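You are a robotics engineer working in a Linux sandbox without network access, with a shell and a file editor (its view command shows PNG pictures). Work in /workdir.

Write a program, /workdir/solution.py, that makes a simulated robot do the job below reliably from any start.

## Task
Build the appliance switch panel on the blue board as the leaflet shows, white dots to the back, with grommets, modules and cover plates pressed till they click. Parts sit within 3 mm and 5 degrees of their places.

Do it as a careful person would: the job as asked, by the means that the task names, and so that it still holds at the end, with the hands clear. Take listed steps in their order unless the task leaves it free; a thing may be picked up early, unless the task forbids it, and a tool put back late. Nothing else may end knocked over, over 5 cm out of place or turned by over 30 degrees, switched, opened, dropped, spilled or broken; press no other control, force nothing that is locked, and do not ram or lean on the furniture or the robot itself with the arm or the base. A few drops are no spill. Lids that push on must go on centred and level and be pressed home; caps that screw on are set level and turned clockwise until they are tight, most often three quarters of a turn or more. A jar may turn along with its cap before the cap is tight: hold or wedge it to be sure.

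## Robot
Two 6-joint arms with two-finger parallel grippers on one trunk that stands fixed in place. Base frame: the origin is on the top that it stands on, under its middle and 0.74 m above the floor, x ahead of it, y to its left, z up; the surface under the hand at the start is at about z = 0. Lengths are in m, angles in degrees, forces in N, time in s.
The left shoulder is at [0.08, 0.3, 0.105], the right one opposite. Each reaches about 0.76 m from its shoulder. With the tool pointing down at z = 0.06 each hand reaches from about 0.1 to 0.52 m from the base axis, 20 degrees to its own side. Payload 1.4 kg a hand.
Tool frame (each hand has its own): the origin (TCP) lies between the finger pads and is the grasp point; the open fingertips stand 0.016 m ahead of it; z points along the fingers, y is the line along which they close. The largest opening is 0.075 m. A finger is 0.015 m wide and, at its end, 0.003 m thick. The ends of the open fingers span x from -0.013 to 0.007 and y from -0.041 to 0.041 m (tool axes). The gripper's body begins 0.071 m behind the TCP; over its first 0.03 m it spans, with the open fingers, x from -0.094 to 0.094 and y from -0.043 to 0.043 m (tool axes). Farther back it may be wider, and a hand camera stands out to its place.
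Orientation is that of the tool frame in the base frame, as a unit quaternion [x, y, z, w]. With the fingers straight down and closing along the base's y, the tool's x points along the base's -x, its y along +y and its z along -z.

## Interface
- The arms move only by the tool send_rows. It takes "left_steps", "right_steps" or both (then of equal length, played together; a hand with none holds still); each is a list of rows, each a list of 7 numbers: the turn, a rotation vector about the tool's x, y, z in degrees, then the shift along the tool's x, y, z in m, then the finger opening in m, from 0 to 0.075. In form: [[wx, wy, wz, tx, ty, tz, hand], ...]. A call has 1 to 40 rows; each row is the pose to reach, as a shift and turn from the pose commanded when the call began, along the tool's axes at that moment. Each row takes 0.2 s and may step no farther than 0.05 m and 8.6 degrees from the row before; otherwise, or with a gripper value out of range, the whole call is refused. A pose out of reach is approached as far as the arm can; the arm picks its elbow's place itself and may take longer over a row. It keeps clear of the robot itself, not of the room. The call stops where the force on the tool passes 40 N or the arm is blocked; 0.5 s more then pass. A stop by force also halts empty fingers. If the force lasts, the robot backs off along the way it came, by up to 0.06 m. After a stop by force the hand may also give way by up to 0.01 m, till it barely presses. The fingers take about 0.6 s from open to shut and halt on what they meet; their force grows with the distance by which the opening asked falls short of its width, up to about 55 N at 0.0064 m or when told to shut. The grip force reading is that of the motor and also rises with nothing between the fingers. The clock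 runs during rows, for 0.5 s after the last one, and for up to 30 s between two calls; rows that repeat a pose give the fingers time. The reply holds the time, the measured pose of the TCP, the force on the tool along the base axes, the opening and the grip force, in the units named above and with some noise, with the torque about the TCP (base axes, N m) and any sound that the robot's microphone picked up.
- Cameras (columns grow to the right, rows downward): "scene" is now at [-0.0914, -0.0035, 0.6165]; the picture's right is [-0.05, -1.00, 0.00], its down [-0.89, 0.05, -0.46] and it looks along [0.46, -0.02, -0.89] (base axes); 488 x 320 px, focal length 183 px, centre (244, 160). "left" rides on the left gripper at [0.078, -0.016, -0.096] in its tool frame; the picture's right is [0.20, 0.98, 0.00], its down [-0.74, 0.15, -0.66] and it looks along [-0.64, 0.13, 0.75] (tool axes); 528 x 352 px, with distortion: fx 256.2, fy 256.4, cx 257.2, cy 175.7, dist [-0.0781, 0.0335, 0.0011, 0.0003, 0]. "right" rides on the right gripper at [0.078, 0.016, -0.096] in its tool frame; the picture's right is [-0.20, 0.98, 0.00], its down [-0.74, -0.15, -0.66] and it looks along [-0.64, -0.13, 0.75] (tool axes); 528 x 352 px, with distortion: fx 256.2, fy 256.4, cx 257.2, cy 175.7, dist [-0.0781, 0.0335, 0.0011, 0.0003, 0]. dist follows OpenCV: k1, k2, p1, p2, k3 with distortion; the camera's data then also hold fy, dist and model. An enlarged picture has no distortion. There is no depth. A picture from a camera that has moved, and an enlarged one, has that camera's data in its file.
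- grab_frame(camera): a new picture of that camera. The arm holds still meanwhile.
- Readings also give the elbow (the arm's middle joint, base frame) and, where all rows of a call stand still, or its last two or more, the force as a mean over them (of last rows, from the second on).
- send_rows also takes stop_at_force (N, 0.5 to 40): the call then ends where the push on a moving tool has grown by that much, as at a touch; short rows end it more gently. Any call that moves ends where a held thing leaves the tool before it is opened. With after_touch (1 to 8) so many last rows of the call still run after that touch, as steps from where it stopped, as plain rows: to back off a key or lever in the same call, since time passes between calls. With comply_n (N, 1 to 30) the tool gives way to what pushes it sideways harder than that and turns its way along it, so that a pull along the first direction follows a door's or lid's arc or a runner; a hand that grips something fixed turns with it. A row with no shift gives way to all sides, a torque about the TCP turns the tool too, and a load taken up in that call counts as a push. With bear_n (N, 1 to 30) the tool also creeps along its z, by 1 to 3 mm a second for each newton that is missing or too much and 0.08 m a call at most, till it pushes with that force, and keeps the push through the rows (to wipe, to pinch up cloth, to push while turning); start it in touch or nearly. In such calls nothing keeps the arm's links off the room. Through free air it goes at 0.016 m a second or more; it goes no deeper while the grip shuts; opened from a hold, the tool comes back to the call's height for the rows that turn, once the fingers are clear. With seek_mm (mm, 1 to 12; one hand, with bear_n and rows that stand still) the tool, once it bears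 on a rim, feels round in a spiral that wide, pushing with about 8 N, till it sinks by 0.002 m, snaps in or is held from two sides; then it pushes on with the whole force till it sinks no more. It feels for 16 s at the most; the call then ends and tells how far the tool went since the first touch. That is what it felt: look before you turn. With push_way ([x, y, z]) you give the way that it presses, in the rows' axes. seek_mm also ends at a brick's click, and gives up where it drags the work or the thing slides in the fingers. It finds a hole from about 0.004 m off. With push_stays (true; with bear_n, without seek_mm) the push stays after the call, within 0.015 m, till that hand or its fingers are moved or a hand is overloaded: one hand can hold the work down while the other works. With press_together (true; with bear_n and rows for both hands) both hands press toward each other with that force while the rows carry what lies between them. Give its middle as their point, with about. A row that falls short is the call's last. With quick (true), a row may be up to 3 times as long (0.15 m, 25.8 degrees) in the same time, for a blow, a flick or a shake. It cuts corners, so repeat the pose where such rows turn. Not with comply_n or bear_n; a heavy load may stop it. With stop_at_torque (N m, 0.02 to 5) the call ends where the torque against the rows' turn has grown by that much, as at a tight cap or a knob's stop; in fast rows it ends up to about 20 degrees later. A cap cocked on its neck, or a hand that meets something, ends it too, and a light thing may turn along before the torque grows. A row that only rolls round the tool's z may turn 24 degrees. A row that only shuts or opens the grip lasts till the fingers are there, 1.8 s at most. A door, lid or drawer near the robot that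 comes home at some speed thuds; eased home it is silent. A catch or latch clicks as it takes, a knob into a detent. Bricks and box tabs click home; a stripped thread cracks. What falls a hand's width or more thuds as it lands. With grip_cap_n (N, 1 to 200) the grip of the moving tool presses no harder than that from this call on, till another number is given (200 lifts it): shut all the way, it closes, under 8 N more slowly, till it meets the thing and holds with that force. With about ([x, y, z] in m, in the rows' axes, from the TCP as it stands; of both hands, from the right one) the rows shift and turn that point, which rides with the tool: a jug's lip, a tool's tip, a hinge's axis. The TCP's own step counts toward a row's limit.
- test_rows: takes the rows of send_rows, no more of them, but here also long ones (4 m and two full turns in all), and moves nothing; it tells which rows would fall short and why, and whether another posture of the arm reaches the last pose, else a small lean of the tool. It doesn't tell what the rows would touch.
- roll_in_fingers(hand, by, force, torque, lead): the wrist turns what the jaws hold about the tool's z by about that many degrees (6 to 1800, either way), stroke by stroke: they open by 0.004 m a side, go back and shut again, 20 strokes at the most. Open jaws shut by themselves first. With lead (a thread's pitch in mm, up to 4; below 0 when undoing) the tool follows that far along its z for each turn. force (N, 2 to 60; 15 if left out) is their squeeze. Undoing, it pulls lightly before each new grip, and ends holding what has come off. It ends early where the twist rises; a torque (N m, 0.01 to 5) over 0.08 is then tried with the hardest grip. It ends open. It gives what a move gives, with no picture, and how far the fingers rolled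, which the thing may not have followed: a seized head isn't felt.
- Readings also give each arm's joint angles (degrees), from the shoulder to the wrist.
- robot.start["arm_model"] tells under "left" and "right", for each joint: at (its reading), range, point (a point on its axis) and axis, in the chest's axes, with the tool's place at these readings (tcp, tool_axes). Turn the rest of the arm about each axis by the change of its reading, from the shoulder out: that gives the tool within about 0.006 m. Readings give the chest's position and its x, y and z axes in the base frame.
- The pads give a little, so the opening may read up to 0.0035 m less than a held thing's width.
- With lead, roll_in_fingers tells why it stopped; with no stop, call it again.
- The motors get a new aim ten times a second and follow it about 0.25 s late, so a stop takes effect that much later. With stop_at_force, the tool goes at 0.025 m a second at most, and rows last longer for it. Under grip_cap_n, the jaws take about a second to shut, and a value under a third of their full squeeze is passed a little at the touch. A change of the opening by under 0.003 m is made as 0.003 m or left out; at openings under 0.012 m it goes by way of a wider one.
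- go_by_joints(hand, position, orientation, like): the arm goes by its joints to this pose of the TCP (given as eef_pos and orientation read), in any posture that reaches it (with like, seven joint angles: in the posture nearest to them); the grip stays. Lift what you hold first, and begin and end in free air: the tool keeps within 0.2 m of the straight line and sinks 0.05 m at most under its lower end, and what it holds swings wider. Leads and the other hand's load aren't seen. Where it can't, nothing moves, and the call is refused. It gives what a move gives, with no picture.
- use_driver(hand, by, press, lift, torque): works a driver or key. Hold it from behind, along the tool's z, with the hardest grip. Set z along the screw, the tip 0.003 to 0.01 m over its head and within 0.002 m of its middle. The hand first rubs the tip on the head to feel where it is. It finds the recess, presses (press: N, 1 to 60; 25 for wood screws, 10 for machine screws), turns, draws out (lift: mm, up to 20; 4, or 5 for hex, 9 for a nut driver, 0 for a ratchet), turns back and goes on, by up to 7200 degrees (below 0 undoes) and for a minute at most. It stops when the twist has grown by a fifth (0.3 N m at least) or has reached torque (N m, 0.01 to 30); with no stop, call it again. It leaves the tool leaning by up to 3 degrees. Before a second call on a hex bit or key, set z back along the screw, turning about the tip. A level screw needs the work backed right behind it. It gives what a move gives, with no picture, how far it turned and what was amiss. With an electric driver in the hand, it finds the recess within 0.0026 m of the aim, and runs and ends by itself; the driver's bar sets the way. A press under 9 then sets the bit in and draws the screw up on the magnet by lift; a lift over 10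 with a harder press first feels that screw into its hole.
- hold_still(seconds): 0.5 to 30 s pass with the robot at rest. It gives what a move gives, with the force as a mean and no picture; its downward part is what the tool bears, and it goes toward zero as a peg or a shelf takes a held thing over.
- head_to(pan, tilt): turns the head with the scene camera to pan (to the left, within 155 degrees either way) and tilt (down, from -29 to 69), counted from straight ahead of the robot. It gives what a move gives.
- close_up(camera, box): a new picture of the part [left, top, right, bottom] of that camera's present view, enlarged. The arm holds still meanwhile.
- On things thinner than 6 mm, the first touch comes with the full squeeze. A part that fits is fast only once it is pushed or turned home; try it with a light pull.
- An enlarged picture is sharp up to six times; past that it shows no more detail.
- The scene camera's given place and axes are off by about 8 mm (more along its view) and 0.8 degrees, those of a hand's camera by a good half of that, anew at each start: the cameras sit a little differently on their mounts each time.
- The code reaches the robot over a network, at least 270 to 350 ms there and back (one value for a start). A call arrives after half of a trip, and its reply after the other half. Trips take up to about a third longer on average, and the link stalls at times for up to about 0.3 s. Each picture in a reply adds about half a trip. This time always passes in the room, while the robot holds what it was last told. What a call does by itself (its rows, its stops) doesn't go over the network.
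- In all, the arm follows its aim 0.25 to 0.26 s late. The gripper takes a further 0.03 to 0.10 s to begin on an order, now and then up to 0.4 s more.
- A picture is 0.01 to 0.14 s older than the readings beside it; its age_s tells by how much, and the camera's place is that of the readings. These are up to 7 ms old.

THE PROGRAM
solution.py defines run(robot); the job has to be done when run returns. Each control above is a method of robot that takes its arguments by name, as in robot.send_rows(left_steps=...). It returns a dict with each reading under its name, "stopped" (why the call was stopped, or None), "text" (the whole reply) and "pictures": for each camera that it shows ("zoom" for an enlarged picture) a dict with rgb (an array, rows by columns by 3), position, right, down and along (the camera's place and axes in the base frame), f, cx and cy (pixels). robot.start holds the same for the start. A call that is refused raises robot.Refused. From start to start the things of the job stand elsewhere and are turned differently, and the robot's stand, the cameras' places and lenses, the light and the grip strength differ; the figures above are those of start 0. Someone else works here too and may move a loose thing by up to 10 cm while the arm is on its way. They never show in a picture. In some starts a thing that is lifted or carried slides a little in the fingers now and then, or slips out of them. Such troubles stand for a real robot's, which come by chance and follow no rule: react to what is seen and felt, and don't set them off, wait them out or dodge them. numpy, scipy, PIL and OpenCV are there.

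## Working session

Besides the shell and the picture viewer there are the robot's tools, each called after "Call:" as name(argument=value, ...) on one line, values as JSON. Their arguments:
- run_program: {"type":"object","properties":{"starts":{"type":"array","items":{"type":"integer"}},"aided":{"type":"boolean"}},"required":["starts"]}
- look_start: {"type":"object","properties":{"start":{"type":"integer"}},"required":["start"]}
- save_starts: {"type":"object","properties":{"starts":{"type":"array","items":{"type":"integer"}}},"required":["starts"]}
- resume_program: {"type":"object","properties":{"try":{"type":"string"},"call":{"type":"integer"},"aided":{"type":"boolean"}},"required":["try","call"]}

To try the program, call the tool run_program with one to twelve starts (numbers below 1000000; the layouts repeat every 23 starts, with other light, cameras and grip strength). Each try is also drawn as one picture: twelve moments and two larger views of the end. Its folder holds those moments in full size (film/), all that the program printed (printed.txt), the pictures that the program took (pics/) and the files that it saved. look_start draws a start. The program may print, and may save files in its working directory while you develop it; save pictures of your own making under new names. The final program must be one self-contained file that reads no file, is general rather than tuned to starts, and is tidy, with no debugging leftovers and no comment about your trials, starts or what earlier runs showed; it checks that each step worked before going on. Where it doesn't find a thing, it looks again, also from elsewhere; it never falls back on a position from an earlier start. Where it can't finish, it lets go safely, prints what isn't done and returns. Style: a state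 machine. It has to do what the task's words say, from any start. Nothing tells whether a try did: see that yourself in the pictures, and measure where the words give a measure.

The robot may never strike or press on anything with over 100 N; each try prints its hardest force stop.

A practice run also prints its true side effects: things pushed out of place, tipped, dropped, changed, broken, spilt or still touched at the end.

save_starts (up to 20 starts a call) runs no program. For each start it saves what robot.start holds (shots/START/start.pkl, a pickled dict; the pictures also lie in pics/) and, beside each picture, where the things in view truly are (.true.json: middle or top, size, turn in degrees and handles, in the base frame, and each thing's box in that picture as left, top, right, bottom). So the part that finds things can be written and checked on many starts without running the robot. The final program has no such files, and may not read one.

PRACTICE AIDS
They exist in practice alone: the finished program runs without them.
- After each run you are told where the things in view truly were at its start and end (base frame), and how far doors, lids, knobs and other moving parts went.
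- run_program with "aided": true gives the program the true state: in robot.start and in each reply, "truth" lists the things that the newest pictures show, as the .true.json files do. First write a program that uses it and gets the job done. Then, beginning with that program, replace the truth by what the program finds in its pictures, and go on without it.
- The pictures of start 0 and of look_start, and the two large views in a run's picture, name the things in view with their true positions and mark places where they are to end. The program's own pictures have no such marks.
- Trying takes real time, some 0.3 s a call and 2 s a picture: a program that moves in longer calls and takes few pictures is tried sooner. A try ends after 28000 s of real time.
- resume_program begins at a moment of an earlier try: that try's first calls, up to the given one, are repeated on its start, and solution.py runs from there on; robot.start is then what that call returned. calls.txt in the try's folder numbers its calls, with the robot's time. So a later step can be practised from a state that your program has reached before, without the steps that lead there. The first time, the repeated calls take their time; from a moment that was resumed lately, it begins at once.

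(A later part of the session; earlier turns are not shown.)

```bash
cd /workdir; wc -l src/*; cat src/00_head* src/10_geometry* src/20_shapes* src/25_parts*
```

```text
   24 src/00_head.py
   82 src/10_geometry.py
  184 src/20_shapes.py
   67 src/25_parts.py
  207 src/30_vision.py
  239 src/35_fallen.py
   72 src/40_belief.py
  288 src/50_arm.py
  199 src/60_world.py
  265 src/70_planner.py
  397 src/80_job.py
 2024 total
"""Builds the appliance switch panel on the blue board.

The hand camera finds the board and the parts by their edges. One Kalman filter
holds their poses together with the errors of the arm and its camera. A state
machine (Job) takes each part in the leaflet's order, lines it up over its place
by sight, presses it home and checks that it sits.

Lengths are in mm and angles in radians, unless a name or a function says degrees.
A pose is a 4 x 4 matrix; a twist is a rotation vector followed by a shift.
"""
import itertools
import re
from collections import namedtuple
from contextlib import suppress
from enum import Enum, auto
from functools import cache

import cv2
import numpy as np
from scipy import sparse
from scipy.spatial import ConvexHull
from scipy.spatial.transform import Rotation

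DEG = np.pi / 180
# ---------------------------------------------------------------- geometry

inv = np.linalg.inv
norm = np.linalg.norm


def frame(axes=None, origin=(0, 0, 0)):
    pose = np.eye(4)
    pose[:3, 3] = origin
    if axes is not None:
        pose[:3, :3] = axes
    return pose


def shift(x=0.0, y=0.0, z=0.0):
    return frame(origin=(x, y, z))


def rotation(vector):
    return cv2.Rodrigues(np.asarray(vector, float))[0]


def turn(x=0.0, y=0.0, z=0.0):
    """The pose turned by this rotation vector, in degrees."""
    return frame(rotation(np.radians([x, y, z])))


def from_twist(twist):
    return frame(rotation(twist[:3]), twist[3:])


def to_twist(pose):
    return np.r_[Rotation.from_matrix(pose[:3, :3]).as_rotvec(), pose[:3, 3]]


def adjoint(pose):
    """Carries a twist from the axes of this pose to the axes it is given in."""
    axes = pose[:3, :3]
    return np.block([[axes, 0 * axes], [np.cross(pose[:3, 3], axes.T).T, axes]])


def apply(pose, points):
    return points @ pose[:3, :3].T + pose[:3, 3]


def raised(pose, height):
    return shift(z=height) @ pose


def heading(pose):
    """The direction of the pose's x axis from above, in degrees."""
    return np.arctan2(pose[1, 0], pose[0, 0]) / DEG


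def tilt(pose):
    """The angle of the pose's z axis from the upright, in degrees."""
    return np.arccos(np.clip(pose[2, 2], -1, 1)) / DEG


def facing(way):
    """The least turn that takes the z axis to this direction."""
    return frame(Rotation.align_vectors([way], [(0, 0, 1)])[0].as_matrix())


def apart(first, second):
    """The distance and the angle in degrees between two poses."""
    twist = to_twist(inv(first) @ second)
    return norm(twist[3:]), norm(twist[:3]) / DEG


def off(pose, goal):
    """The twist from the goal to the pose, along the base's axes."""
    return np.r_[Rotation.from_matrix(pose[:3, :3] @ goal[:3, :3].T).as_rotvec(), pose[:3, 3] - goal[:3, 3]]


def within(twist, limits):
    return (np.abs(twist) < limits).all()


def spread(lean, yaw, across, up):
    """Limits or standard deviations for a twist, from degrees and mm."""
    return np.array([lean * DEG, lean * DEG, yaw * DEG, across, across, up])
# ---------------------------------------------------------------- shapes

Solid = namedtuple('Solid', 'corners planes')


class Shape:
    """The edges of a thing and the convex solids that hide what lies behind it.

    Its x axis points right and its y axis to the back; z = 0 is its underside.
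    """

    def __init__(self):
        self.edges = np.zeros((0, 2, 3))
        self.solids = []
        self.corners = np.zeros((0, 3))

    @property
    def extent(self):
        """Half its width and half its length."""
        return np.abs(self.corners[:, :2]).max(0)

    @property
    def small(self):
        return self.extent.max() < 30

    @property
    def cell(self):
        """The grain at which it is looked for."""
        return 1.25 if self.small else 2.5

    @property
    def middle(self):
        return np.array([0, 0, self.corners[:, 2].max() / 2])

    @property
    def radius(self):
        return norm(self.corners - self.middle, axis=1).max()

    def path(self, *points):
        self.edges = np.r_[self.edges, np.stack([points[:-1], points[1:]], 1)]
        return self

    def rect(self, width, length, z, x=0.0, y=0.0):
        points = rectangle(width, length, z, x, y)
        return self.path(*points, points[0])

    def ring(self, diameter, z, x=0.0, y=0.0):
        points = circle(diameter, z, x, y)
        return self.path(*points, points[0])

    def solid(self, *rings):
        points = np.concatenate(rings)
        self.solids.append(Solid(points, np.unique(ConvexHull(points).equations.round(6), axis=0)))
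        self.corners = np.r_[self.corners, points]
        return self

    def box(self, width, length, low, high, x=0.0, y=0.0):
        return self.solid(rectangle(width, length, low, x, y), rectangle(width, length, high, x, y))

    def outline(self, width, length, low, high, y=0.0):
        for foot in rectangle(width, length, low, 0, y):
            self.path(foot, foot + (0, 0, high - low))
        return self.rect(width, length, low, y=y).rect(width, length, high, y=y)

    def block(self, width, length, low, high):
        return self.outline(width, length, low, high).box(width, length, low, high)

    def walls(self, outer, inner, low, high, y=0.0):
        for side in (-1, 1):
            self.box((outer[0] - inner[0]) / 2, outer[1], low, high, side * (outer[0] + inner[0]) / 4, y)
            self.box(outer[0], (outer[1] - inner[1]) / 2, low, high, 0, y + side * (outer[1] + inner[1]) / 4)
        return self

    def add(self, other, pose):
        """Takes in another shape at this pose."""
        self.edges = np.r_[self.edges, apply(pose, other.edges)]
        self.solids += [Solid(apply(pose, corners), planes @ inv(pose)) for corners, planes in other.solids]
        self.corners = np.r_[self.corners, apply(pose, other.corners)]
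        return self

    def distance(self, points):
        """About how far each point lies outside the shape."""
        return np.min([(points @ planes[:, :3].T + planes[:, 3]).max(1) for _, planes in self.solids], 0)


def rectangle(width, length, z, x=0.0, y=0.0):
    return np.array([(x + i * width / 2, y + j * length / 2, z) for i, j in ((-1, -1), (1, -1), (1, 1), (-1, 1))])


def circle(diameter, z, x=0.0, y=0.0, count=24):
    angle = np.arange(count) * 2 * np.pi / count
    radius = diameter / 2 * (1 + (np.pi / count) ** 2 / 3)
    return np.c_[x + radius * np.cos(angle), y + radius * np.sin(angle), np.full(count, z)]


PLATE_TOP, BOX_FLOOR, BOX_RIM = 20.9, 23.7, 55.5
BACK, FRONT = 40.0, -40.0
COLUMNS, PITCH = (-42.0, -14.0, 14.0, 42.0), 28.0
YOKE_TOP, FLANGE_LOW, FLANGE_TOP = 8.0, 20.3, 23.0
COVER_TOP, COVER_WALL, WINDOW = 15.8, 3.0, (111.6, 38.1)


def board_shape():
    shape = Shape().block(200, 220, 0, PLATE_TOP).rect(69, 20, PLATE_TOP, y=-94.2)
    for y in (BACK, FRONT):
        shape.outline(140, 56, PLATE_TOP, BOX_RIM, y).rect(134.6, 50.6, BOX_RIM, y=y).ring(19.9, BOX_FLOOR, y=y)
        shape.walls((140, 56), (134.6, 50.6), PLATE_TOP, BOX_RIM, y).box(140, 56, PLATE_TOP, BOX_FLOOR, y=y)
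        for side in (-1, 1):
            shape.rect(9.2, 13.8, BOX_RIM, side * 62.9, y).box(4, 4, BOX_RIM, 66, side * 63.6, y)
    for x in COLUMNS:
        shape.rect(26.3, 14.3, PLATE_TOP, x, 96.5)
    return shape


def yoke_shape():
    shape = Shape().outline(140, 50, 0, YOKE_TOP).walls((140, 50), (109.5, 36.3), 0, YOKE_TOP)
    for x in COLUMNS:
        shape.rect(25.5, 36.3, YOKE_TOP, x).rect(25.5, 36.3, 0, x)
    for x in (-PITCH, 0, PITCH):
        shape.box(2.5, 37, 0, YOKE_TOP, x)
    return shape.rect(6, 6, YOKE_TOP, -63.6).rect(6, 6, YOKE_TOP, 63.6)


def module_shape(head, top):
    shape = Shape().block(23.55, 34.6, 2.5, FLANGE_LOW).block(26.7, 42.1, FLANGE_LOW, FLANGE_TOP)
    return shape.rect(20.5, 31.6, 0).box(20.5, 31.6, 0, 2.5).block(*head, FLANGE_TOP, top)


def grommet_shape():
    shape = Shape().ring(27, 15).ring(27, 6).ring(11.2, 15).ring(18.5, 2)
    return shape.solid(circle(26.8, 6), circle(26.8, 15)).solid(circle(18.3, 0), circle(18.3, 6))


def cover_shape():
    shape = Shape().outline(152, 59, 0, COVER_TOP).rect(*WINDOW, COVER_TOP).rect(*WINDOW, 12.2).outline(146, 53, 0, 12.2)
    return shape.walls((152, 59), WINDOW, 12.2, COVER_TOP).walls((152, 59), (146, 53), 0, COVER_TOP)


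def stand_shape():
    """The leaflet, an A3 sheet of three by three pictures that leans back on its stand.

    Its sides count several times, as they alone tell one column of pictures from the next.
    """
    sheet = Shape().rect(420, 297, 0, y=148.5).rect(400, 256, 0, y=138).rect(133.3, 256, 0, y=138).rect(400, 85.3, 0, y=138)
    for x in (-210, -200, 200, 210) * 4:
        sheet.path((x, 10, 0), (x, 266, 0))
    leaning = shift(z=2) @ turn(x=60)
    return Shape().add(sheet, leaning).solid(apply(leaning, rectangle(420, 297, 0, y=148.5)), rectangle(420, 170, 0, y=85))


POST = Shape().solid(circle(84, 0), circle(84, 700))        # of the robot's head
ARM_FOOT = Shape().solid(circle(84, 0), circle(84, 130)).box(72, 200, 0, 6)
FINGERTIP = 16.0
TIPS = np.array([0, 0, FINGERTIP])
FINGER_SECTIONS = ((FINGERTIP, -5.8, 3.0), (-10.6, -27.5, 7.6), (-66, -78, 31.0))     # z, far x, thickness


@cache
def hand_shape(opening):
    """The fingers at this opening and the gripper's body, in the tool's axes."""
    shape = Shape()
    for side in (-1, 1):
        rings = [np.array([(x, side * (opening / 2 + y), z) for x in (6.2, far) for y in (0, thick)])
                 for z, far, thick in FINGER_SECTIONS]
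        shape.solid(rings[0], rings[1]).solid(rings[1], rings[2])
        tip, knee, root = rings
        shape.path(knee[1] + 0.4 * (root[1] - knee[1]), knee[1], tip[1], tip[0], tip[2],
                   knee[2] + 0.3 * (root[2] - knee[2]))
    return shape.box(100, 104, -105, -69, x=-35)


def hand_spheres(opening, camera):
    """Spheres (x, y, z, radius) that cover the hand, with more room the farther they are from the tips."""
    depth, far, thick = np.array(FINGER_SECTIONS)[::-1].T
    spheres = []
    for z in (15, 11, 6, 0, -5, -11, -17, -24, -33, -44, -55, -66):
        for x in np.linspace(6, np.interp(z, depth, far), 5):
            spheres += [(x, side * (opening / 2 + y), z, np.interp(z, (-66, -24, 15), (7, 1.5, 1)))
                        for side in (-1, 1) for y in (0, np.interp(z, depth, thick))]
    spheres += [(x, y, -85, 22) for x in np.linspace(-72, 0, 4) for y in np.linspace(-45, 45, 5)]
    spheres += [(-43, 0, z, 40) for z in (-120, -150, -185)]
    cube = apply(camera, np.array([0, 0, -18]))
    spheres += [(*cube, 27)] + [(*point, 12) for point in np.linspace(cube, (0, 0, -118), 5)]
    return np.array(spheres)
# ---------------------------------------------------------------- parts and leaflet

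# face: the flat pattern by which a thing is spotted; patch: where its colour is read;
# top: its height; waist: its width and length where it is gripped; grip: how high the fingertips hold it;
# hover, entry, seat: the height of its underside where it is clear of the board, starts to fit, and is home;
# bar: the width of a frame's short sides; host: the part that it fits into;
# coats: other colours than its own, each with the height that it reaches to;
# to_find, to_keep: how well a picture has to support its edges for it to be found, and to be taken as still there.
Kind = namedtuple('Kind', 'name shape face patch colours top waist grip hover entry seat clicks bar host coats to_find to_keep',
                  defaults=[None] * 8 + [(), 0.55, 0.58])


def patch(z, xs, ys):
    return np.array([(x, y, z) for x in xs for y in ys])


def yoke_face():
    face = Shape().rect(140, 50, YOKE_TOP)
    for x in COLUMNS:
        face.rect(25.5, 36.3, YOKE_TOP, x)
    return face


BOARD = Kind('board', board_shape(),
             Shape().rect(200, 220, PLATE_TOP).rect(69, 20, PLATE_TOP, y=-94.2).rect(111, 14.3, PLATE_TOP, y=96.5),
             patch(PLATE_TOP, (-92, 92), range(-100, 101, 25)), ('slate',), 66, to_find=0.65, to_keep=0.5)
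STAND = Kind('leaflet', stand_shape(), None, None, ('white',), 260, to_find=0.66, to_keep=0.55)
GROMMET = Kind('grommet', grommet_shape(), Shape().ring(27, 15), circle(19, 15), ('black',), 15,
               waist=(27, 27), grip=10, hover=68, entry=BOX_FLOOR, seat=BOX_FLOOR - 6, clicks=True)
YOKE = Kind('yoke', yoke_shape(), yoke_face(), patch(YOKE_TOP, range(-60, 61, 15), (-21.5, 21.5)), ('steel',), YOKE_TOP,
            waist=(140, 50), grip=3, hover=80, entry=66, seat=BOX_RIM, clicks=False, bar=15.3)
MODULE_BODY = (FLANGE_LOW, 'steel')
MODULE_FIT = dict(waist=(23.7, 35.6), grip=25.5, hover=90, entry=BOX_RIM + YOKE_TOP, seat=BOX_RIM + YOKE_TOP - FLANGE_LOW,
                  clicks=True, host=YOKE)
SWITCH = Kind('switch', module_shape((23.7, 35.4), 30.4).block(19.7, 31.1, 30.4, 37.4).ring(7.2, 37.4, y=9),
              Shape().rect(19.7, 31.1, 37.4), patch(37.4, (-6.5, 6.5), range(0, 13, 2)),
              ('red', 'green', 'blue', 'yellow'), 37.4, coats=(MODULE_BODY, (30.4, 'white')), **MODULE_FIT)
BLANK = Kind('blank', module_shape((23.5, 35.6), 34.8), Shape().rect(23.5, 35.6, 34.8),
             patch(34.8, (-6, 0, 6), (-11, 0, 11)), ('grey',), 34.8, coats=(MODULE_BODY,), **MODULE_FIT)
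FUSE = Kind('fuse', module_shape((23.9, 35.9), 35).rect(15.25, 26.25, 35),
            Shape().rect(23.9, 35.9, 35).rect(15.25, 26.25, 35), patch(35, (-9.8, 9.8), range(-15, 16, 5)),
            ('white',), 35, coats=(MODULE_BODY,), **MODULE_FIT)
CARRIER = Kind('carrier', Shape().block(13.9, 24.5, 1.7, 12.6).rect(11, 21.5, 0).box(11, 21.5, 0, 1.7).block(18.5, 28.3, 12.6, 22),
               Shape().rect(18.5, 28.3, 22), patch(22, (-5, 0, 5), (-10, -8, 8, 10)), ('brown', 'black', 'red'), 22,
               waist=(18.5, 28.3), grip=15, hover=97, entry=FUSE.seat + 35, seat=FUSE.seat + 35 - 12.6, clicks=False, host=FUSE,
               coats=((12.6, 'brass'),))
COVER = Kind('cover', cover_shape(), Shape().rect(152, 59, COVER_TOP).rect(*WINDOW, COVER_TOP),
             patch(COVER_TOP, (-70, -63, 63, 70), range(-20, 21, 10)), ('brass',), COVER_TOP,
             waist=(152, 59), grip=6, hover=97, entry=68, seat=BOX_RIM, clicks=True, bar=19.6)
KINDS = (BOARD, COVER, YOKE, FUSE, SWITCH, GROMMET, CARRIER, BLANK)      # the easiest to tell come first
DOT = circle(3.5, SWITCH.top, y=9)

# Red, green and blue as shares of the mat's.
COLOURS = dict(slate=(0.51, 0.59, 0.65), black=(0.31, 0.3, 0.3), steel=(0.55, 0.55, 0.55), grey=(1.1, 1.08, 1.07),
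               white=(1.8, 1.76, 1.7), brown=(0.73, 0.51, 0.36), red=(1.22, 0.36, 0.31), green=(0.47, 0.85, 0.52),
               blue=(0.42, 0.58, 0.97), yellow=(1.6, 1.28, 0.28), brass=(1.05, 0.82, 0.36))

Step = namedtuple('Step', 'kind colour x y')
LEAFLET = (
    [Step(GROMMET, 'black', 0, y) for y in (BACK, FRONT)]
    + [Step(YOKE, 'steel', 0, y) for y in (BACK, FRONT)]
    + [Step(SWITCH, colour, x, BACK) for colour, x in zip(('red', 'green', 'blue', 'yellow'), COLUMNS)]
    + [Step(BLANK, 'grey', COLUMNS[0], FRONT)]
    + [Step(FUSE, 'white', x, FRONT) for x in COLUMNS[1:]]
    + [Step(CARRIER, colour, x, FRONT) for colour, x in zip(('brown', 'black', 'red'), COLUMNS[1:])]
    + [Step(COVER, 'brass', 0, y) for y in (BACK, FRONT)]
)
```

```bash
cd /workdir; cat src/30_vision* src/35_fallen*
```

```text
# ---------------------------------------------------------------- vision

Match = namedtuple('Match', 'pose twist cov support share')
GUESSES = np.random.default_rng(0).normal(size=(3000, 6)) * np.linspace(0, 1.4, 3000)[:, None] ** 0.5


def warped(image, mapping, size):
    return cv2.warpPerspective(image, mapping, size, borderValue=[np.nan] * 3, flags=cv2.INTER_LINEAR | cv2.WARP_INVERSE_MAP)


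def edge_field(image):
    """For each pixel the cosine and sine of twice its slope's direction; they fade where there is no edge."""
    gx, gy = (np.nan_to_num(cv2.Sobel(image, cv2.CV_32F, *order, scale=1 / 8)) for order in ((1, 0), (0, 1)))
    return np.stack([gx * gx - gy * gy, 2 * gx * gy], -1).sum(2) / ((gx * gx + gy * gy).sum(2)[..., None] + 25)


def balance(slopes):
    """Weights for edge points that give those across a thing as much say as those along it."""
    telling = slopes[:, 3:5] ** 2 / (slopes[:, 3:] ** 2).sum(1, keepdims=True)
    weights = (telling / (telling.sum(0) + 0.05 * len(slopes))).sum(1) + 0.2 / len(slopes)
    return weights / weights.sum()


def misfit(seen, colours, glare_cost=0.1):
    """How far what is seen is from each of these colours, in the light and with the glare that suit best."""
    light = np.arange(0.7, 1.5, 0.05).reshape(-1, 1, 1)
    rest = seen - light * colours
    glare = rest.mean(2, keepdims=True).clip(0, 0.7)
    return (norm(rest - glare, axis=2) + glare_cost * glare[..., 0]).min(0)


class View:
    """An undistorted picture. Poses are in the camera's axes here."""

    def __init__(self, picture):
        self.rgb = picture['rgb']
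        self.focal = picture['f']
        self.centre = np.array([picture['cx'], picture['cy']]) - 0.5
        self.lens = np.array([[self.focal, 0, self.centre[0]], [0, self.focal, self.centre[1]], [0, 0, 1]])
        self.size = np.array(self.rgb.shape[1::-1])
        self.image = cv2.GaussianBlur(16 * np.sqrt(self.rgb.astype(np.float32) + 8), (0, 0), 0.7)

    def project(self, points):
        return self.centre + self.focal * points[..., :2] / np.maximum(points[..., 2:], 1)

    def hidden(self, points, scene):
        """Which points lie behind one of the scene's (shape, pose)."""
        x, y = self.project(points).T
        hidden = np.zeros(len(points), bool)
        for shape, pose in scene:
            for corners, planes in shape.solids:
                outline = self.project(apply(pose, corners))
                (left, top), (right, bottom) = outline.min(0), outline.max(0)
                near = np.flatnonzero((x > left) & (x < right) & (y > top) & (y < bottom) & ~hidden)
                if len(near):
                    planes = planes @ inv(pose)
                    slope = 1e-9 - planes[:, :3] @ points[near].T
                    crossing = 1 - (0.12 + planes[:, 3:]) / slope
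                    hidden[near] = np.where(slope < 0, crossing, 0).max(0).clip(0) < np.where(slope > 0, crossing, 1).min(0).clip(max=1)
        return hidden

    def shows(self, points, scene):
        """Which points lie in the picture, with none of the scene's (shape, pose) before them."""
        pixels = self.project(points)
        seen = ((pixels > 3) & (pixels < self.size - 4)).all(1) & (points[:, 2] > 20)
        seen[seen] = ~self.hidden(points[seen], scene)
        return seen

    def samples(self, shape, pose, scene):
        """Points on the edges in sight, the edges' normals in the picture, and the share that is in sight."""
        ends = apply(pose, shape.edges)
        gap = max(4.0, 1.2 * self.focal / max(pose[2, 3], 50))
        length = norm(self.project(ends[:, 1]) - self.project(ends[:, 0]), axis=1)
        count = np.floor(np.minimum(length / gap, 200) + np.arange(len(ends)) * 0.618 % 1).astype(int)
        edge = np.repeat(np.arange(len(ends)), count)
        along = (np.arange(len(edge)) - np.repeat(np.cumsum(count) - count, count) + 0.5) / count[edge]
        direction = ends[edge, 1] - ends[edge, 0]
        points = ends[edge, 0] + direction * along[:, None]
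        facing = ~self.hidden(points, [(shape, pose)])
        points, direction = points[facing], direction[facing]
        seen = self.shows(points, scene)
        tangent = self.project(points + 1e-3 * direction) - self.project(points)
        tangent /= norm(tangent, axis=1, keepdims=True) + 1e-12
        return points[seen], (tangent[:, ::-1] * (-1, 1))[seen], seen.sum() / max(len(seen), 1)

    def slopes(self, points, normals, pose):
        """How far each edge point moves along its normal, in pixels, with a twist of the thing."""
        depth = points[:, 2:]
        push = np.c_[normals, -(normals * points[:, :2] / depth).sum(1)] * self.focal / depth @ pose[:3, :3]
        return np.c_[np.cross(apply(inv(pose), points), push), push]

    def contrast(self, points, normals, reach):
        """The offsets along each normal, in half pixels, and the picture's contrast across it there."""
        offsets = np.arange(-2 * reach - 2, 2 * reach + 3) / 2
        profile = 0
        for aside in (-1.5, 0, 1.5):
            middle = self.project(points) + aside * normals[:, ::-1] * (1, -1)
            grid = (middle[:, None] + offsets[:, None] * normals[:, None]).astype(np.float32)
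            profile = profile + cv2.remap(self.image, grid, None, cv2.INTER_CUBIC, borderMode=cv2.BORDER_REPLICATE)
        return offsets[1:-1], np.sqrt(((profile[:, 2:] - profile[:, :-2]) ** 2).mean(2)) / 3

    def edges(self, points, normals, reach):
        """The offsets of the contrast's peaks along each normal, and how clear each is (0 to 1)."""
        offsets, contrast = self.contrast(points, normals, reach)
        left, middle, right = contrast[:, :-2], contrast[:, 1:-1], contrast[:, 2:]
        peak = (middle > left) & (middle >= right)
        fine = 0.25 * (left - right) / np.minimum(left + right - 2 * middle, -1e-6)
        return offsets[1:-1] + fine * peak, peak * middle ** 2 / (middle ** 2 + 3)

    def guess(self, shape, pose, cov, scene):
        """The pose within this uncertainty whose edges fall best on the picture's."""
        points, normals, _ = self.samples(shape, pose, scene)
        if len(points) < 12:
            return pose
        some = slice(None, None, len(points) // 250 + 1)
        twists = GUESSES @ np.linalg.cholesky(cov).T
        slopes = self.slopes(points[some], normals[some], pose)
        moves = slopes @ twists.T
        reach = int(min(3 * moves.std() + 4, 80))
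        _, clear = self.edges(points[some], normals[some], reach)
        blur = max(2.0, 0.4 * moves.std())
        clear = cv2.dilate(clear.astype(np.float32), np.ones((1, int(blur) | 1), np.uint8))
        clear = np.pad(cv2.GaussianBlur(clear, (0, 1), blur / 2), ((0, 0), (1, 1)))
        index = np.clip(np.rint(2 * moves).astype(int) + 2 * reach + 1, 0, clear.shape[1] - 1)
        score = balance(slopes) @ np.take_along_axis(clear, index, 1) - 0.004 * (GUESSES ** 2).sum(1)
        return pose @ from_twist(twists[score.argmax()])

    def match(self, shape, expected, cov, scene):
        """Fits the shape's edges to the picture, near the expected pose.

        Gives the pose, what the edges alone say (a twist from that pose and its
        covariance), how well the picture supports them and the share of them in sight.
        """
        cov = cov + np.diag(spread(0.1, 0.1, 0.15, 0.15) ** 2)
        sliding = np.diag(np.diag(cov) * (1e-4, 1e-4, 1e-4, 1, 1e-4, 1e-4))
        pose = expected
        for leeway in (cov, cov / 12) if shape.small else (cov, cov / 12, sliding):
            pose = self.guess(shape, pose, leeway, scene)
        for width in (1.2, 0.8, 0.5, 0.35):
            points, normals, share = self.samples(shape, pose, scene)
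            if len(points) < 12:
                return Match(pose, None, None, 0.0, 0.0)
            width = max(width * self.focal / points[:, 2].mean(), 0.7)
            offsets, clear = self.edges(points, normals, int(3 * width + 2))
            slopes = self.slopes(points, normals, pose)
            prior = to_twist(inv(pose) @ expected)
            twist = np.zeros(6)
            for _ in range(4):
                weight = clear * np.exp(-0.5 * ((offsets - (slopes @ twist)[:, None]) / width) ** 2)
                support = balance(slopes) @ weight.max(1)
                weight /= (weight.sum(1, keepdims=True) + 0.15) * 4 * width ** 2
                info = slopes.T @ (slopes * weight.sum(1, keepdims=True))
                pull = slopes.T @ (weight * offsets).sum(1)
                twist = np.linalg.solve(info + inv(cov), pull + np.linalg.solve(cov, prior))
            pose = pose @ from_twist(twist)
        alone = inv(info + np.diag(spread(30, 30, 50, 50) ** -2))
        return Match(pose, alone @ (pull - info @ twist), alone, support, share)

    def pixels(self, points):
        x, y = np.clip(np.rint(self.project(points)).astype(int), 0, self.size - 1).T
        return y, x

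    def colour(self, points):
        return np.median(self.rgb[self.pixels(points)], 0)

    def plain(self, points):
        """Whether these points are all of about one colour."""
        colours = self.image[self.pixels(points)]
        return np.percentile(norm(colours - np.median(colours, 0), axis=1), 75) < 9

    def tint(self, kind, pose, scene):
        """Which of its colours a thing of this kind has at this pose, if any; the mat round it is the measure."""
        scene = [(kind.shape, pose), *scene]
        around = circle(2, 0) * np.r_[1.4 * kind.shape.extent + 10, 0]
        patch, mat = (points[self.shows(points, scene)] for points in (apply(pose, kind.patch), apply(pose, around)))
        if min(len(patch), len(mat)) < 4:
            return None
        ratio = self.colour(patch) / (self.colour(mat) + 1)
        misfits = misfit(ratio, np.array([COLOURS[name] for name in kind.colours]))
        return kind.colours[np.argmin(misfits)] if min(misfits) < 0.16 else None

    def spot(self, camera, kind, area):
        """Poses on the table, within the area, at which the picture shows something like this kind's face."""
        edges = kind.face.edges
        radius = norm(edges[..., :2], axis=2).max()
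        cell, (pitch, least) = kind.shape.cell, (10, 0.45) if kind.shape.small else (4, 0.35)
        plane = inv(camera) @ shift(*area[0], edges[0, 0, 2]) @ np.diag([cell, cell, 1, 1])
        size = tuple(((area[1] - area[0]) / cell).astype(int).tolist())
        field = cv2.split(cv2.GaussianBlur(edge_field(warped(self.image, self.lens @ plane[:3, [0, 1, 3]], size)), (0, 0), 0.7))

        pairs = [(a + (b - a) * t, b - a) for a, b in edges for t in np.arange(0.5, norm(b - a)) / norm(b - a)]
        points, ways = (np.array(column) @ (1, 1j, 0) for column in zip(*pairs))
        half = int(radius / cell) + 2
        yaws = np.arange(0, 1 if kind is GROMMET else 180, pitch)
        best, turned = np.zeros_like(field)
        for yaw in yaws:
            spun = np.exp(1j * yaw * DEG)
            cells = np.rint(points * spun / cell + half * (1 + 1j))
            kernel = np.zeros((2 * half + 1,) * 2, complex)
            np.add.at(kernel, (cells.imag.astype(int), cells.real.astype(int)), -(ways * spun / np.abs(ways)) ** 2 / len(ways))
            score = cv2.filter2D(field[0], -1, kernel.real) + cv2.filter2D(field[1], -1, kernel.imag)
            turned[score > best] = yaw
            best = np.maximum(best, score)
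        peaks = np.argwhere((best == cv2.dilate(best, np.ones((15, 15), np.uint8))) & (best > least))
        peaks = sorted(peaks.tolist(), key=lambda peak: -best[tuple(peak)])
        return [inv(camera) @ shift(*(area[0] + cell * np.array([column, row]))) @ turn(z=turned[row, column] - 180)
                for row, column in peaks[:30]]
# ---------------------------------------------------------------- vision for fallen parts

SPAN = 20           # how many cells round a place a fallen part is looked for
RANGE = 280.0       # the usual distance from the camera

# poses: of a shape about its middle; rows: for each, its edges over a square of cells; half: that square's half side;
# full: the evidence of the usual pose when all its edges show.
Aspects = namedtuple('Aspects', 'poses rows half full')
Lead = namedtuple('Lead', 'score pose match')
CLEAR, FAINT = 1.7, 1.42        # scores of leads


def evidence(places, ways):
    """Weights for edge points, given as complex numbers; those that one line in a picture could match count less."""
    gaps = (places[:, None] - places) * ways.conj()
    alike = ((ways[:, None] * ways.conj()) ** 2).real.clip(0) * np.exp(-(gaps.real / 2) ** 2 - np.abs(gaps.imag) / 12)
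    weights = alike.sum(1) ** -0.5
    return weights / np.sqrt(weights @ alike @ weights + 1e-9)


def thinned(points, normals):
    some = slice(None, None, len(points) // 200 + 1)
    return points[some], normals[some] @ (1, 1j)


@cache
def aspects(shape):
    """A shape as seen from all sides."""
    half = int(shape.radius / shape.cell) + 3
    side = 2 * half + 1
    eye = View(dict(rgb=np.zeros((3 * side, 3 * side, 3)), f=3 * RANGE / shape.cell, cx=1.5 * side, cy=1.5 * side))
    poses, rows, totals = [], [], []
    for index, z in enumerate(np.linspace(-0.99, 0.99, 120)):
        bearing = index * 0.618 % 1 * np.pi         # every part looks much the same after half a turn
        pose = inv(facing(np.r_[np.sqrt(1 - z * z) * np.array([np.cos(bearing), np.sin(bearing)]), z])) @ shift(*-shape.middle)
        points, ways = thinned(*eye.samples(shape, raised(pose, RANGE), [])[:2])
        places = (eye.project(points) - eye.centre) @ (1, 1j) / 3
        weights = evidence(places, ways)
        totals.append(weights.sum())
        for roll in range(0, 360, 10 if shape.small else 5):
            spun = np.exp(1j * roll * DEG)
            cells = np.rint(places * spun + half * (1 + 1j))
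            columns = 2 * np.clip(cells.imag * side + cells.real, 0, side * side - 1).astype(int)
            values = weights * (ways * spun) ** 2
            rows.append(sparse.csr_matrix((np.r_[values.real, values.imag], np.r_[columns, columns + 1], [0, 2 * len(ways)]),
                                          (1, 2 * side * side), np.float32))
            poses.append(turn(z=roll) @ pose)
    return Aspects(poses, sparse.vstack(rows, 'csr'), half, np.percentile(totals, 75))


@cache
def skin(shape):
    """Points all over a shape's faces, and the faces' normals."""
    random, rows = np.random.default_rng(0), []
    for corners, _ in shape.solids:
        hull = ConvexHull(corners)
        for triangle, plane in zip(corners[hull.simplices], hull.equations):
            count = random.poisson(norm(np.cross(*triangle[1:] - triangle[0])) / (4 * shape.cell) ** 2)
            rows += [np.r_[point, plane[:3]] for point in random.dirichlet((1, 1, 1), count) @ triangle]
    return np.hsplit(np.array(rows), 2)


class Patch:
    """The edges round a place in a picture, as seen head on, less those of the known things."""

    def __init__(self, view, shape, place, known):
        self.shape, self.aspects = shape, aspects(shape)
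        self.aim, self.focal, self.half = facing(place), norm(place) / shape.cell, self.aspects.half + SPAN
        rays = self.aim[:3, :3] @ inv([[self.focal, 0, self.half], [0, self.focal, self.half], [0, 0, 1]])
        image = cv2.GaussianBlur(view.image, (0, 0), 0.4 * view.focal / self.focal)
        field = edge_field(warped(image, view.lens @ rays, (2 * self.half + 1,) * 2)) @ (1, 1j)
        explained, (cells, ways) = np.zeros_like(field), self.cells(known[0], known[1] @ (1, 1j))
        np.add.at(explained, cells, ways ** 2)
        field *= 1 - (12 * (field * blurred(explained, 1.2).conj()).real / (np.abs(field) + 1e-6)).clip(0, 1)
        self.field = blurred(field, 0.8).astype(np.complex64)

    def cells(self, points, ways):
        """The rows and columns on which these edge points fall, and the ways of those that do."""
        points = apply(inv(self.aim), points)
        cells = np.rint(self.focal * points[:, :2] / points[:, 2:] + self.half).astype(int)
        inside = ((cells >= 0) & (cells <= 2 * self.half)).all(1)
        return (cells[inside, 1], cells[inside, 0]), ways[inside]

    def score(self, points, normals):
        (y, x), ways = self.cells(*thinned(points, normals))
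        return evidence(x + 1j * y, ways) @ (self.field[y, x] * ways.conj() ** 2).real / self.aspects.full

    def sightings(self, count):
        """The likeliest poses of the shape here, each with its score."""
        poses, rows, half, full = self.aspects
        places = 2 * np.argwhere(cv2.blur(np.abs(self.field), (half, half))[half:-half:2, half:-half:2] > 0.12)
        if not len(places):
            return []
        windows = np.array([self.field[y:y + 2 * half + 1, x:x + 2 * half + 1].ravel() for y, x in places])
        scores = rows @ windows.view(np.float32).T / full
        found = []
        for aspect in np.argsort(-scores.max(1))[:count]:
            y, x = places[scores[aspect].argmax()] - SPAN
            found.append((scores[aspect].max(), self.aim @ shift(*self.shape.cell * np.array([x, y, self.focal])) @ poses[aspect]))
        return found


def blurred(field, sigma):
    return cv2.GaussianBlur(field.real, (0, 0), sigma) + 1j * cv2.GaussianBlur(field.imag, (0, 0), sigma)


class Relief:
    """The height of the known things all over the table, by the millimetre."""

    def __init__(self, things):
        self.heights = np.zeros(np.ptp(AREA, axis=0).astype(int)[::-1], np.float32)
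        solids = [apply(thing.pose, solid.corners) for thing in things for solid in thing.kind.shape.solids]
        for corners in sorted(solids, key=lambda corners: corners[:, 2].max()):
            cv2.fillConvexPoly(self.heights, cv2.convexHull((corners[:, :2] - AREA[0]).astype(np.int32)), corners[:, 2].max())
        self.widened = cv2.dilate(self.heights, np.ones((9, 9), np.uint8))

    def gaps(self, points, heights):
        cells = np.clip((points[..., :2] - AREA[0]).astype(int), 0, np.array(heights.shape[::-1]) - 1)
        return points[..., 2] - heights[cells[..., 1], cells[..., 0]]

    def landed(self, shape, pose, eye):
        """The pose, moved along the line of sight to where the shape meets what lies below."""
        points, normals = skin(shape)
        middle = apply(pose, shape.middle)
        moves = np.outer(np.arange(0, 130, 2) - middle[2], (eye - middle) / (eye - middle)[2])
        gaps = np.percentile(self.gaps(apply(pose, points - 3 * normals) + moves[:, None], self.heights), 2, axis=1)
        return shift(*moves[np.argmin(np.abs(gaps - 3) + 0.25 * np.abs(moves[:, 2]))]) @ pose

    def unrest(self, shape, pose):
        """By how many mm the shape, at this pose, fails to be propped up from all sides."""
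        points = apply(pose, np.r_[skin(shape)[0], shape.corners])
        gaps = self.gaps(points, self.widened)
        props = points[gaps < max(gaps.min(), 0) + 3 * shape.cell] - apply(pose, shape.middle)
        return max(gaps.min() - 4, 0) + max(-points[:, 2].min() - 6, 0) + max(-(props @ circle(2, 0).T).max(0).min(), 0)


class Hunt:
    """The search for a fallen part, which may lie anywhere and any way up, from where the arm stands."""

    def __init__(self, world, part):
        self.arm, self.part, self.shape = world.arm, part, part.kind.shape
        self.view = self.arm.snap()
        world.review(self.view)
        self.camera = self.arm.camera.pose
        self.scene = world.scene() + [(ARM_FOOT, inv(self.camera) @ shift(*self.arm.linkage.base))]
        self.relief = Relief([thing for thing in world.things if thing.placed and thing is not world.stand])
        spots = self.grid(25, 0)
        self.mat = self.view.colour(spots[self.view.shows(spots, self.scene)])

    def grid(self, step, z):
        """Points all over the table, in the camera's axes."""
        xs, ys = (np.arange(*ends + step / 2, step) for ends in AREA.T)
        return apply(inv(self.camera), np.array([(x, y, z) for x in xs for y in ys]))

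    def known(self, view):
        """The edge points of the known things, and their normals."""
        samples = [view.samples(*item, [other for other in self.scene if other is not item])[:2] for item in self.scene]
        return [np.concatenate(column) for column in zip(*samples)]

    def likeness(self, pose):
        """How well the colours in the picture suit the part at this pose, from 0 to 1."""
        points, normals = skin(self.shape)
        tops, names = zip(*self.part.kind.coats, (np.inf, self.part.colour))
        colours = np.array([COLOURS[name] for name in names])[np.searchsorted(tops, points[:, 2] - 0.01 * normals[:, 2])]
        points, normals = apply(pose, points), normals @ pose[:3, :3].T
        front = ~self.view.hidden(points, [(self.shape, pose)]) & ((normals * points).sum(1) < -0.25 * norm(points, axis=1))
        seen = front & self.view.shows(points, self.scene[:1])
        light = 0.45 + 0.35 * (normals[seen] @ self.camera[2, :3]).clip(0)
        ratios = self.view.rgb[self.view.pixels(points[seen])] / self.mat / light[:, None]
        return (1 - misfit(ratios, colours[seen], glare_cost=0.3) / 0.3).clip(0).sum() / (front.sum() + 2)

    def odds(self, pose):
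        """What speaks for this pose, apart from the edges: its colours, its standing or resting, and its nearness."""
        place = self.camera @ pose
        standing = 0.08 * np.exp(-(tilt(place) / 6) ** 2)
        unrest = min(self.relief.unrest(self.shape, place) / (20 * self.shape.cell), 0.5)
        way = min(norm((apply(place, self.shape.middle) - self.part.middle)[:2]) / 1500, 0.15) * self.part.seen
        return self.likeness(pose) + standing - unrest - way

    def rated(self, sightings):
        """The sightings, each brought to rest and rated, the best first."""
        rated = []
        for score, pose in sightings:
            landed = inv(self.camera) @ self.relief.landed(self.shape, self.camera @ pose, self.camera[:3, 3])
            rated.append((score + 0.4 * self.odds(landed) - abs(np.log(landed[2, 3] / pose[2, 3])) / 2, landed))
        return sorted(rated, key=lambda sighting: -sighting[0])

    def places(self):
        """The likeliest places, the best first."""
        known, step = self.known(self.view), 2 * SPAN * self.shape.cell
        low, high = self.grid(step, 15), self.grid(step, 62)
        high = high[[self.relief.gaps(apply(self.camera, point) + circle(step, 0), self.relief.heights).min() < 45 for point in high]]
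        places = np.r_[low, high]
        large = [(shape, pose) for shape, pose in self.scene[1:] if not shape.small]
        places = places[self.view.shows(places, large) & (norm(places, axis=1) < 1.6 * RANGE)]
        best = []
        for _, pose in self.rated(sum((Patch(self.view, self.shape, place, known).sightings(12) for place in places), [])):
            place = apply(pose, self.shape.middle)
            if all(norm(place - other) > 20 * self.shape.cell for other in best):
                best.append(place)
        return best

    def leads(self, place, hints=()):
        """What an enlarged picture of this place shows."""
        view = self.arm.snap(apply(self.camera @ shift(*place), circle(3 * self.shape.radius, 0)))
        patch = Patch(view, self.shape, place, self.known(view))

        def refined(pose):
            if self.part.kind is YOKE and tilt(self.camera @ pose) > 90:        # its two faces look alike
                pose = pose @ shift(z=YOKE_TOP) @ turn(x=180)
            cov, eye = np.diag(spread(5, 5, self.shape.cell, self.shape.cell) ** 2), inv(pose)[:3, 3] - self.shape.middle
            cov[3:, 3:] += np.outer(eye, eye) * 0.025 ** 2
            about = adjoint(shift(*self.shape.middle))
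            match = view.match(self.shape, pose, about @ cov @ about.T, self.scene)
            edges = match.support * match.share ** 0.5 + patch.score(*view.samples(self.shape, match.pose, self.scene)[:2])
            return Lead(edges + self.odds(match.pose), self.camera @ match.pose, match)

        poses = [pose for _, pose in self.rated(patch.sightings(150))[:14]]
        leads = sorted(map(refined, [*poses, *hints]), key=lambda lead: -lead.score)
        return leads + [refined(lead.match.pose @ turn(z=yaw)) for lead in leads[:3] for yaw in (0, 180)]

    def best(self, hints):
        """The best few leads, all different, from the likeliest places and from these poses; the very best first."""
        hints = [inv(self.camera) @ hint for hint in hints]
        leads = [lead for place in self.places()[:3] for lead in self.leads(place)]
        for place in (apply(hint, self.shape.middle) for hint in hints[:1]):
            if self.view.shows(place[None], self.scene[:1]).all():
                leads += self.leads(place, hints)
        best, least = [], max([FAINT] + [lead.score - 0.2 for lead in leads])
        for lead in sorted(leads, key=lambda lead: -lead.score):
            if lead.score > least and not any(agree(self.shape, lead, other, 6) for other in best):
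                best.append(lead)
        return best


def agree(shape, first, second, degrees=12):
    """Whether two leads show the shape at the same place and the same way up."""
    between = inv(first.pose) @ second.pose
    return norm(apply(between, shape.middle) - shape.middle) < 12 and tilt(between) < degrees
```

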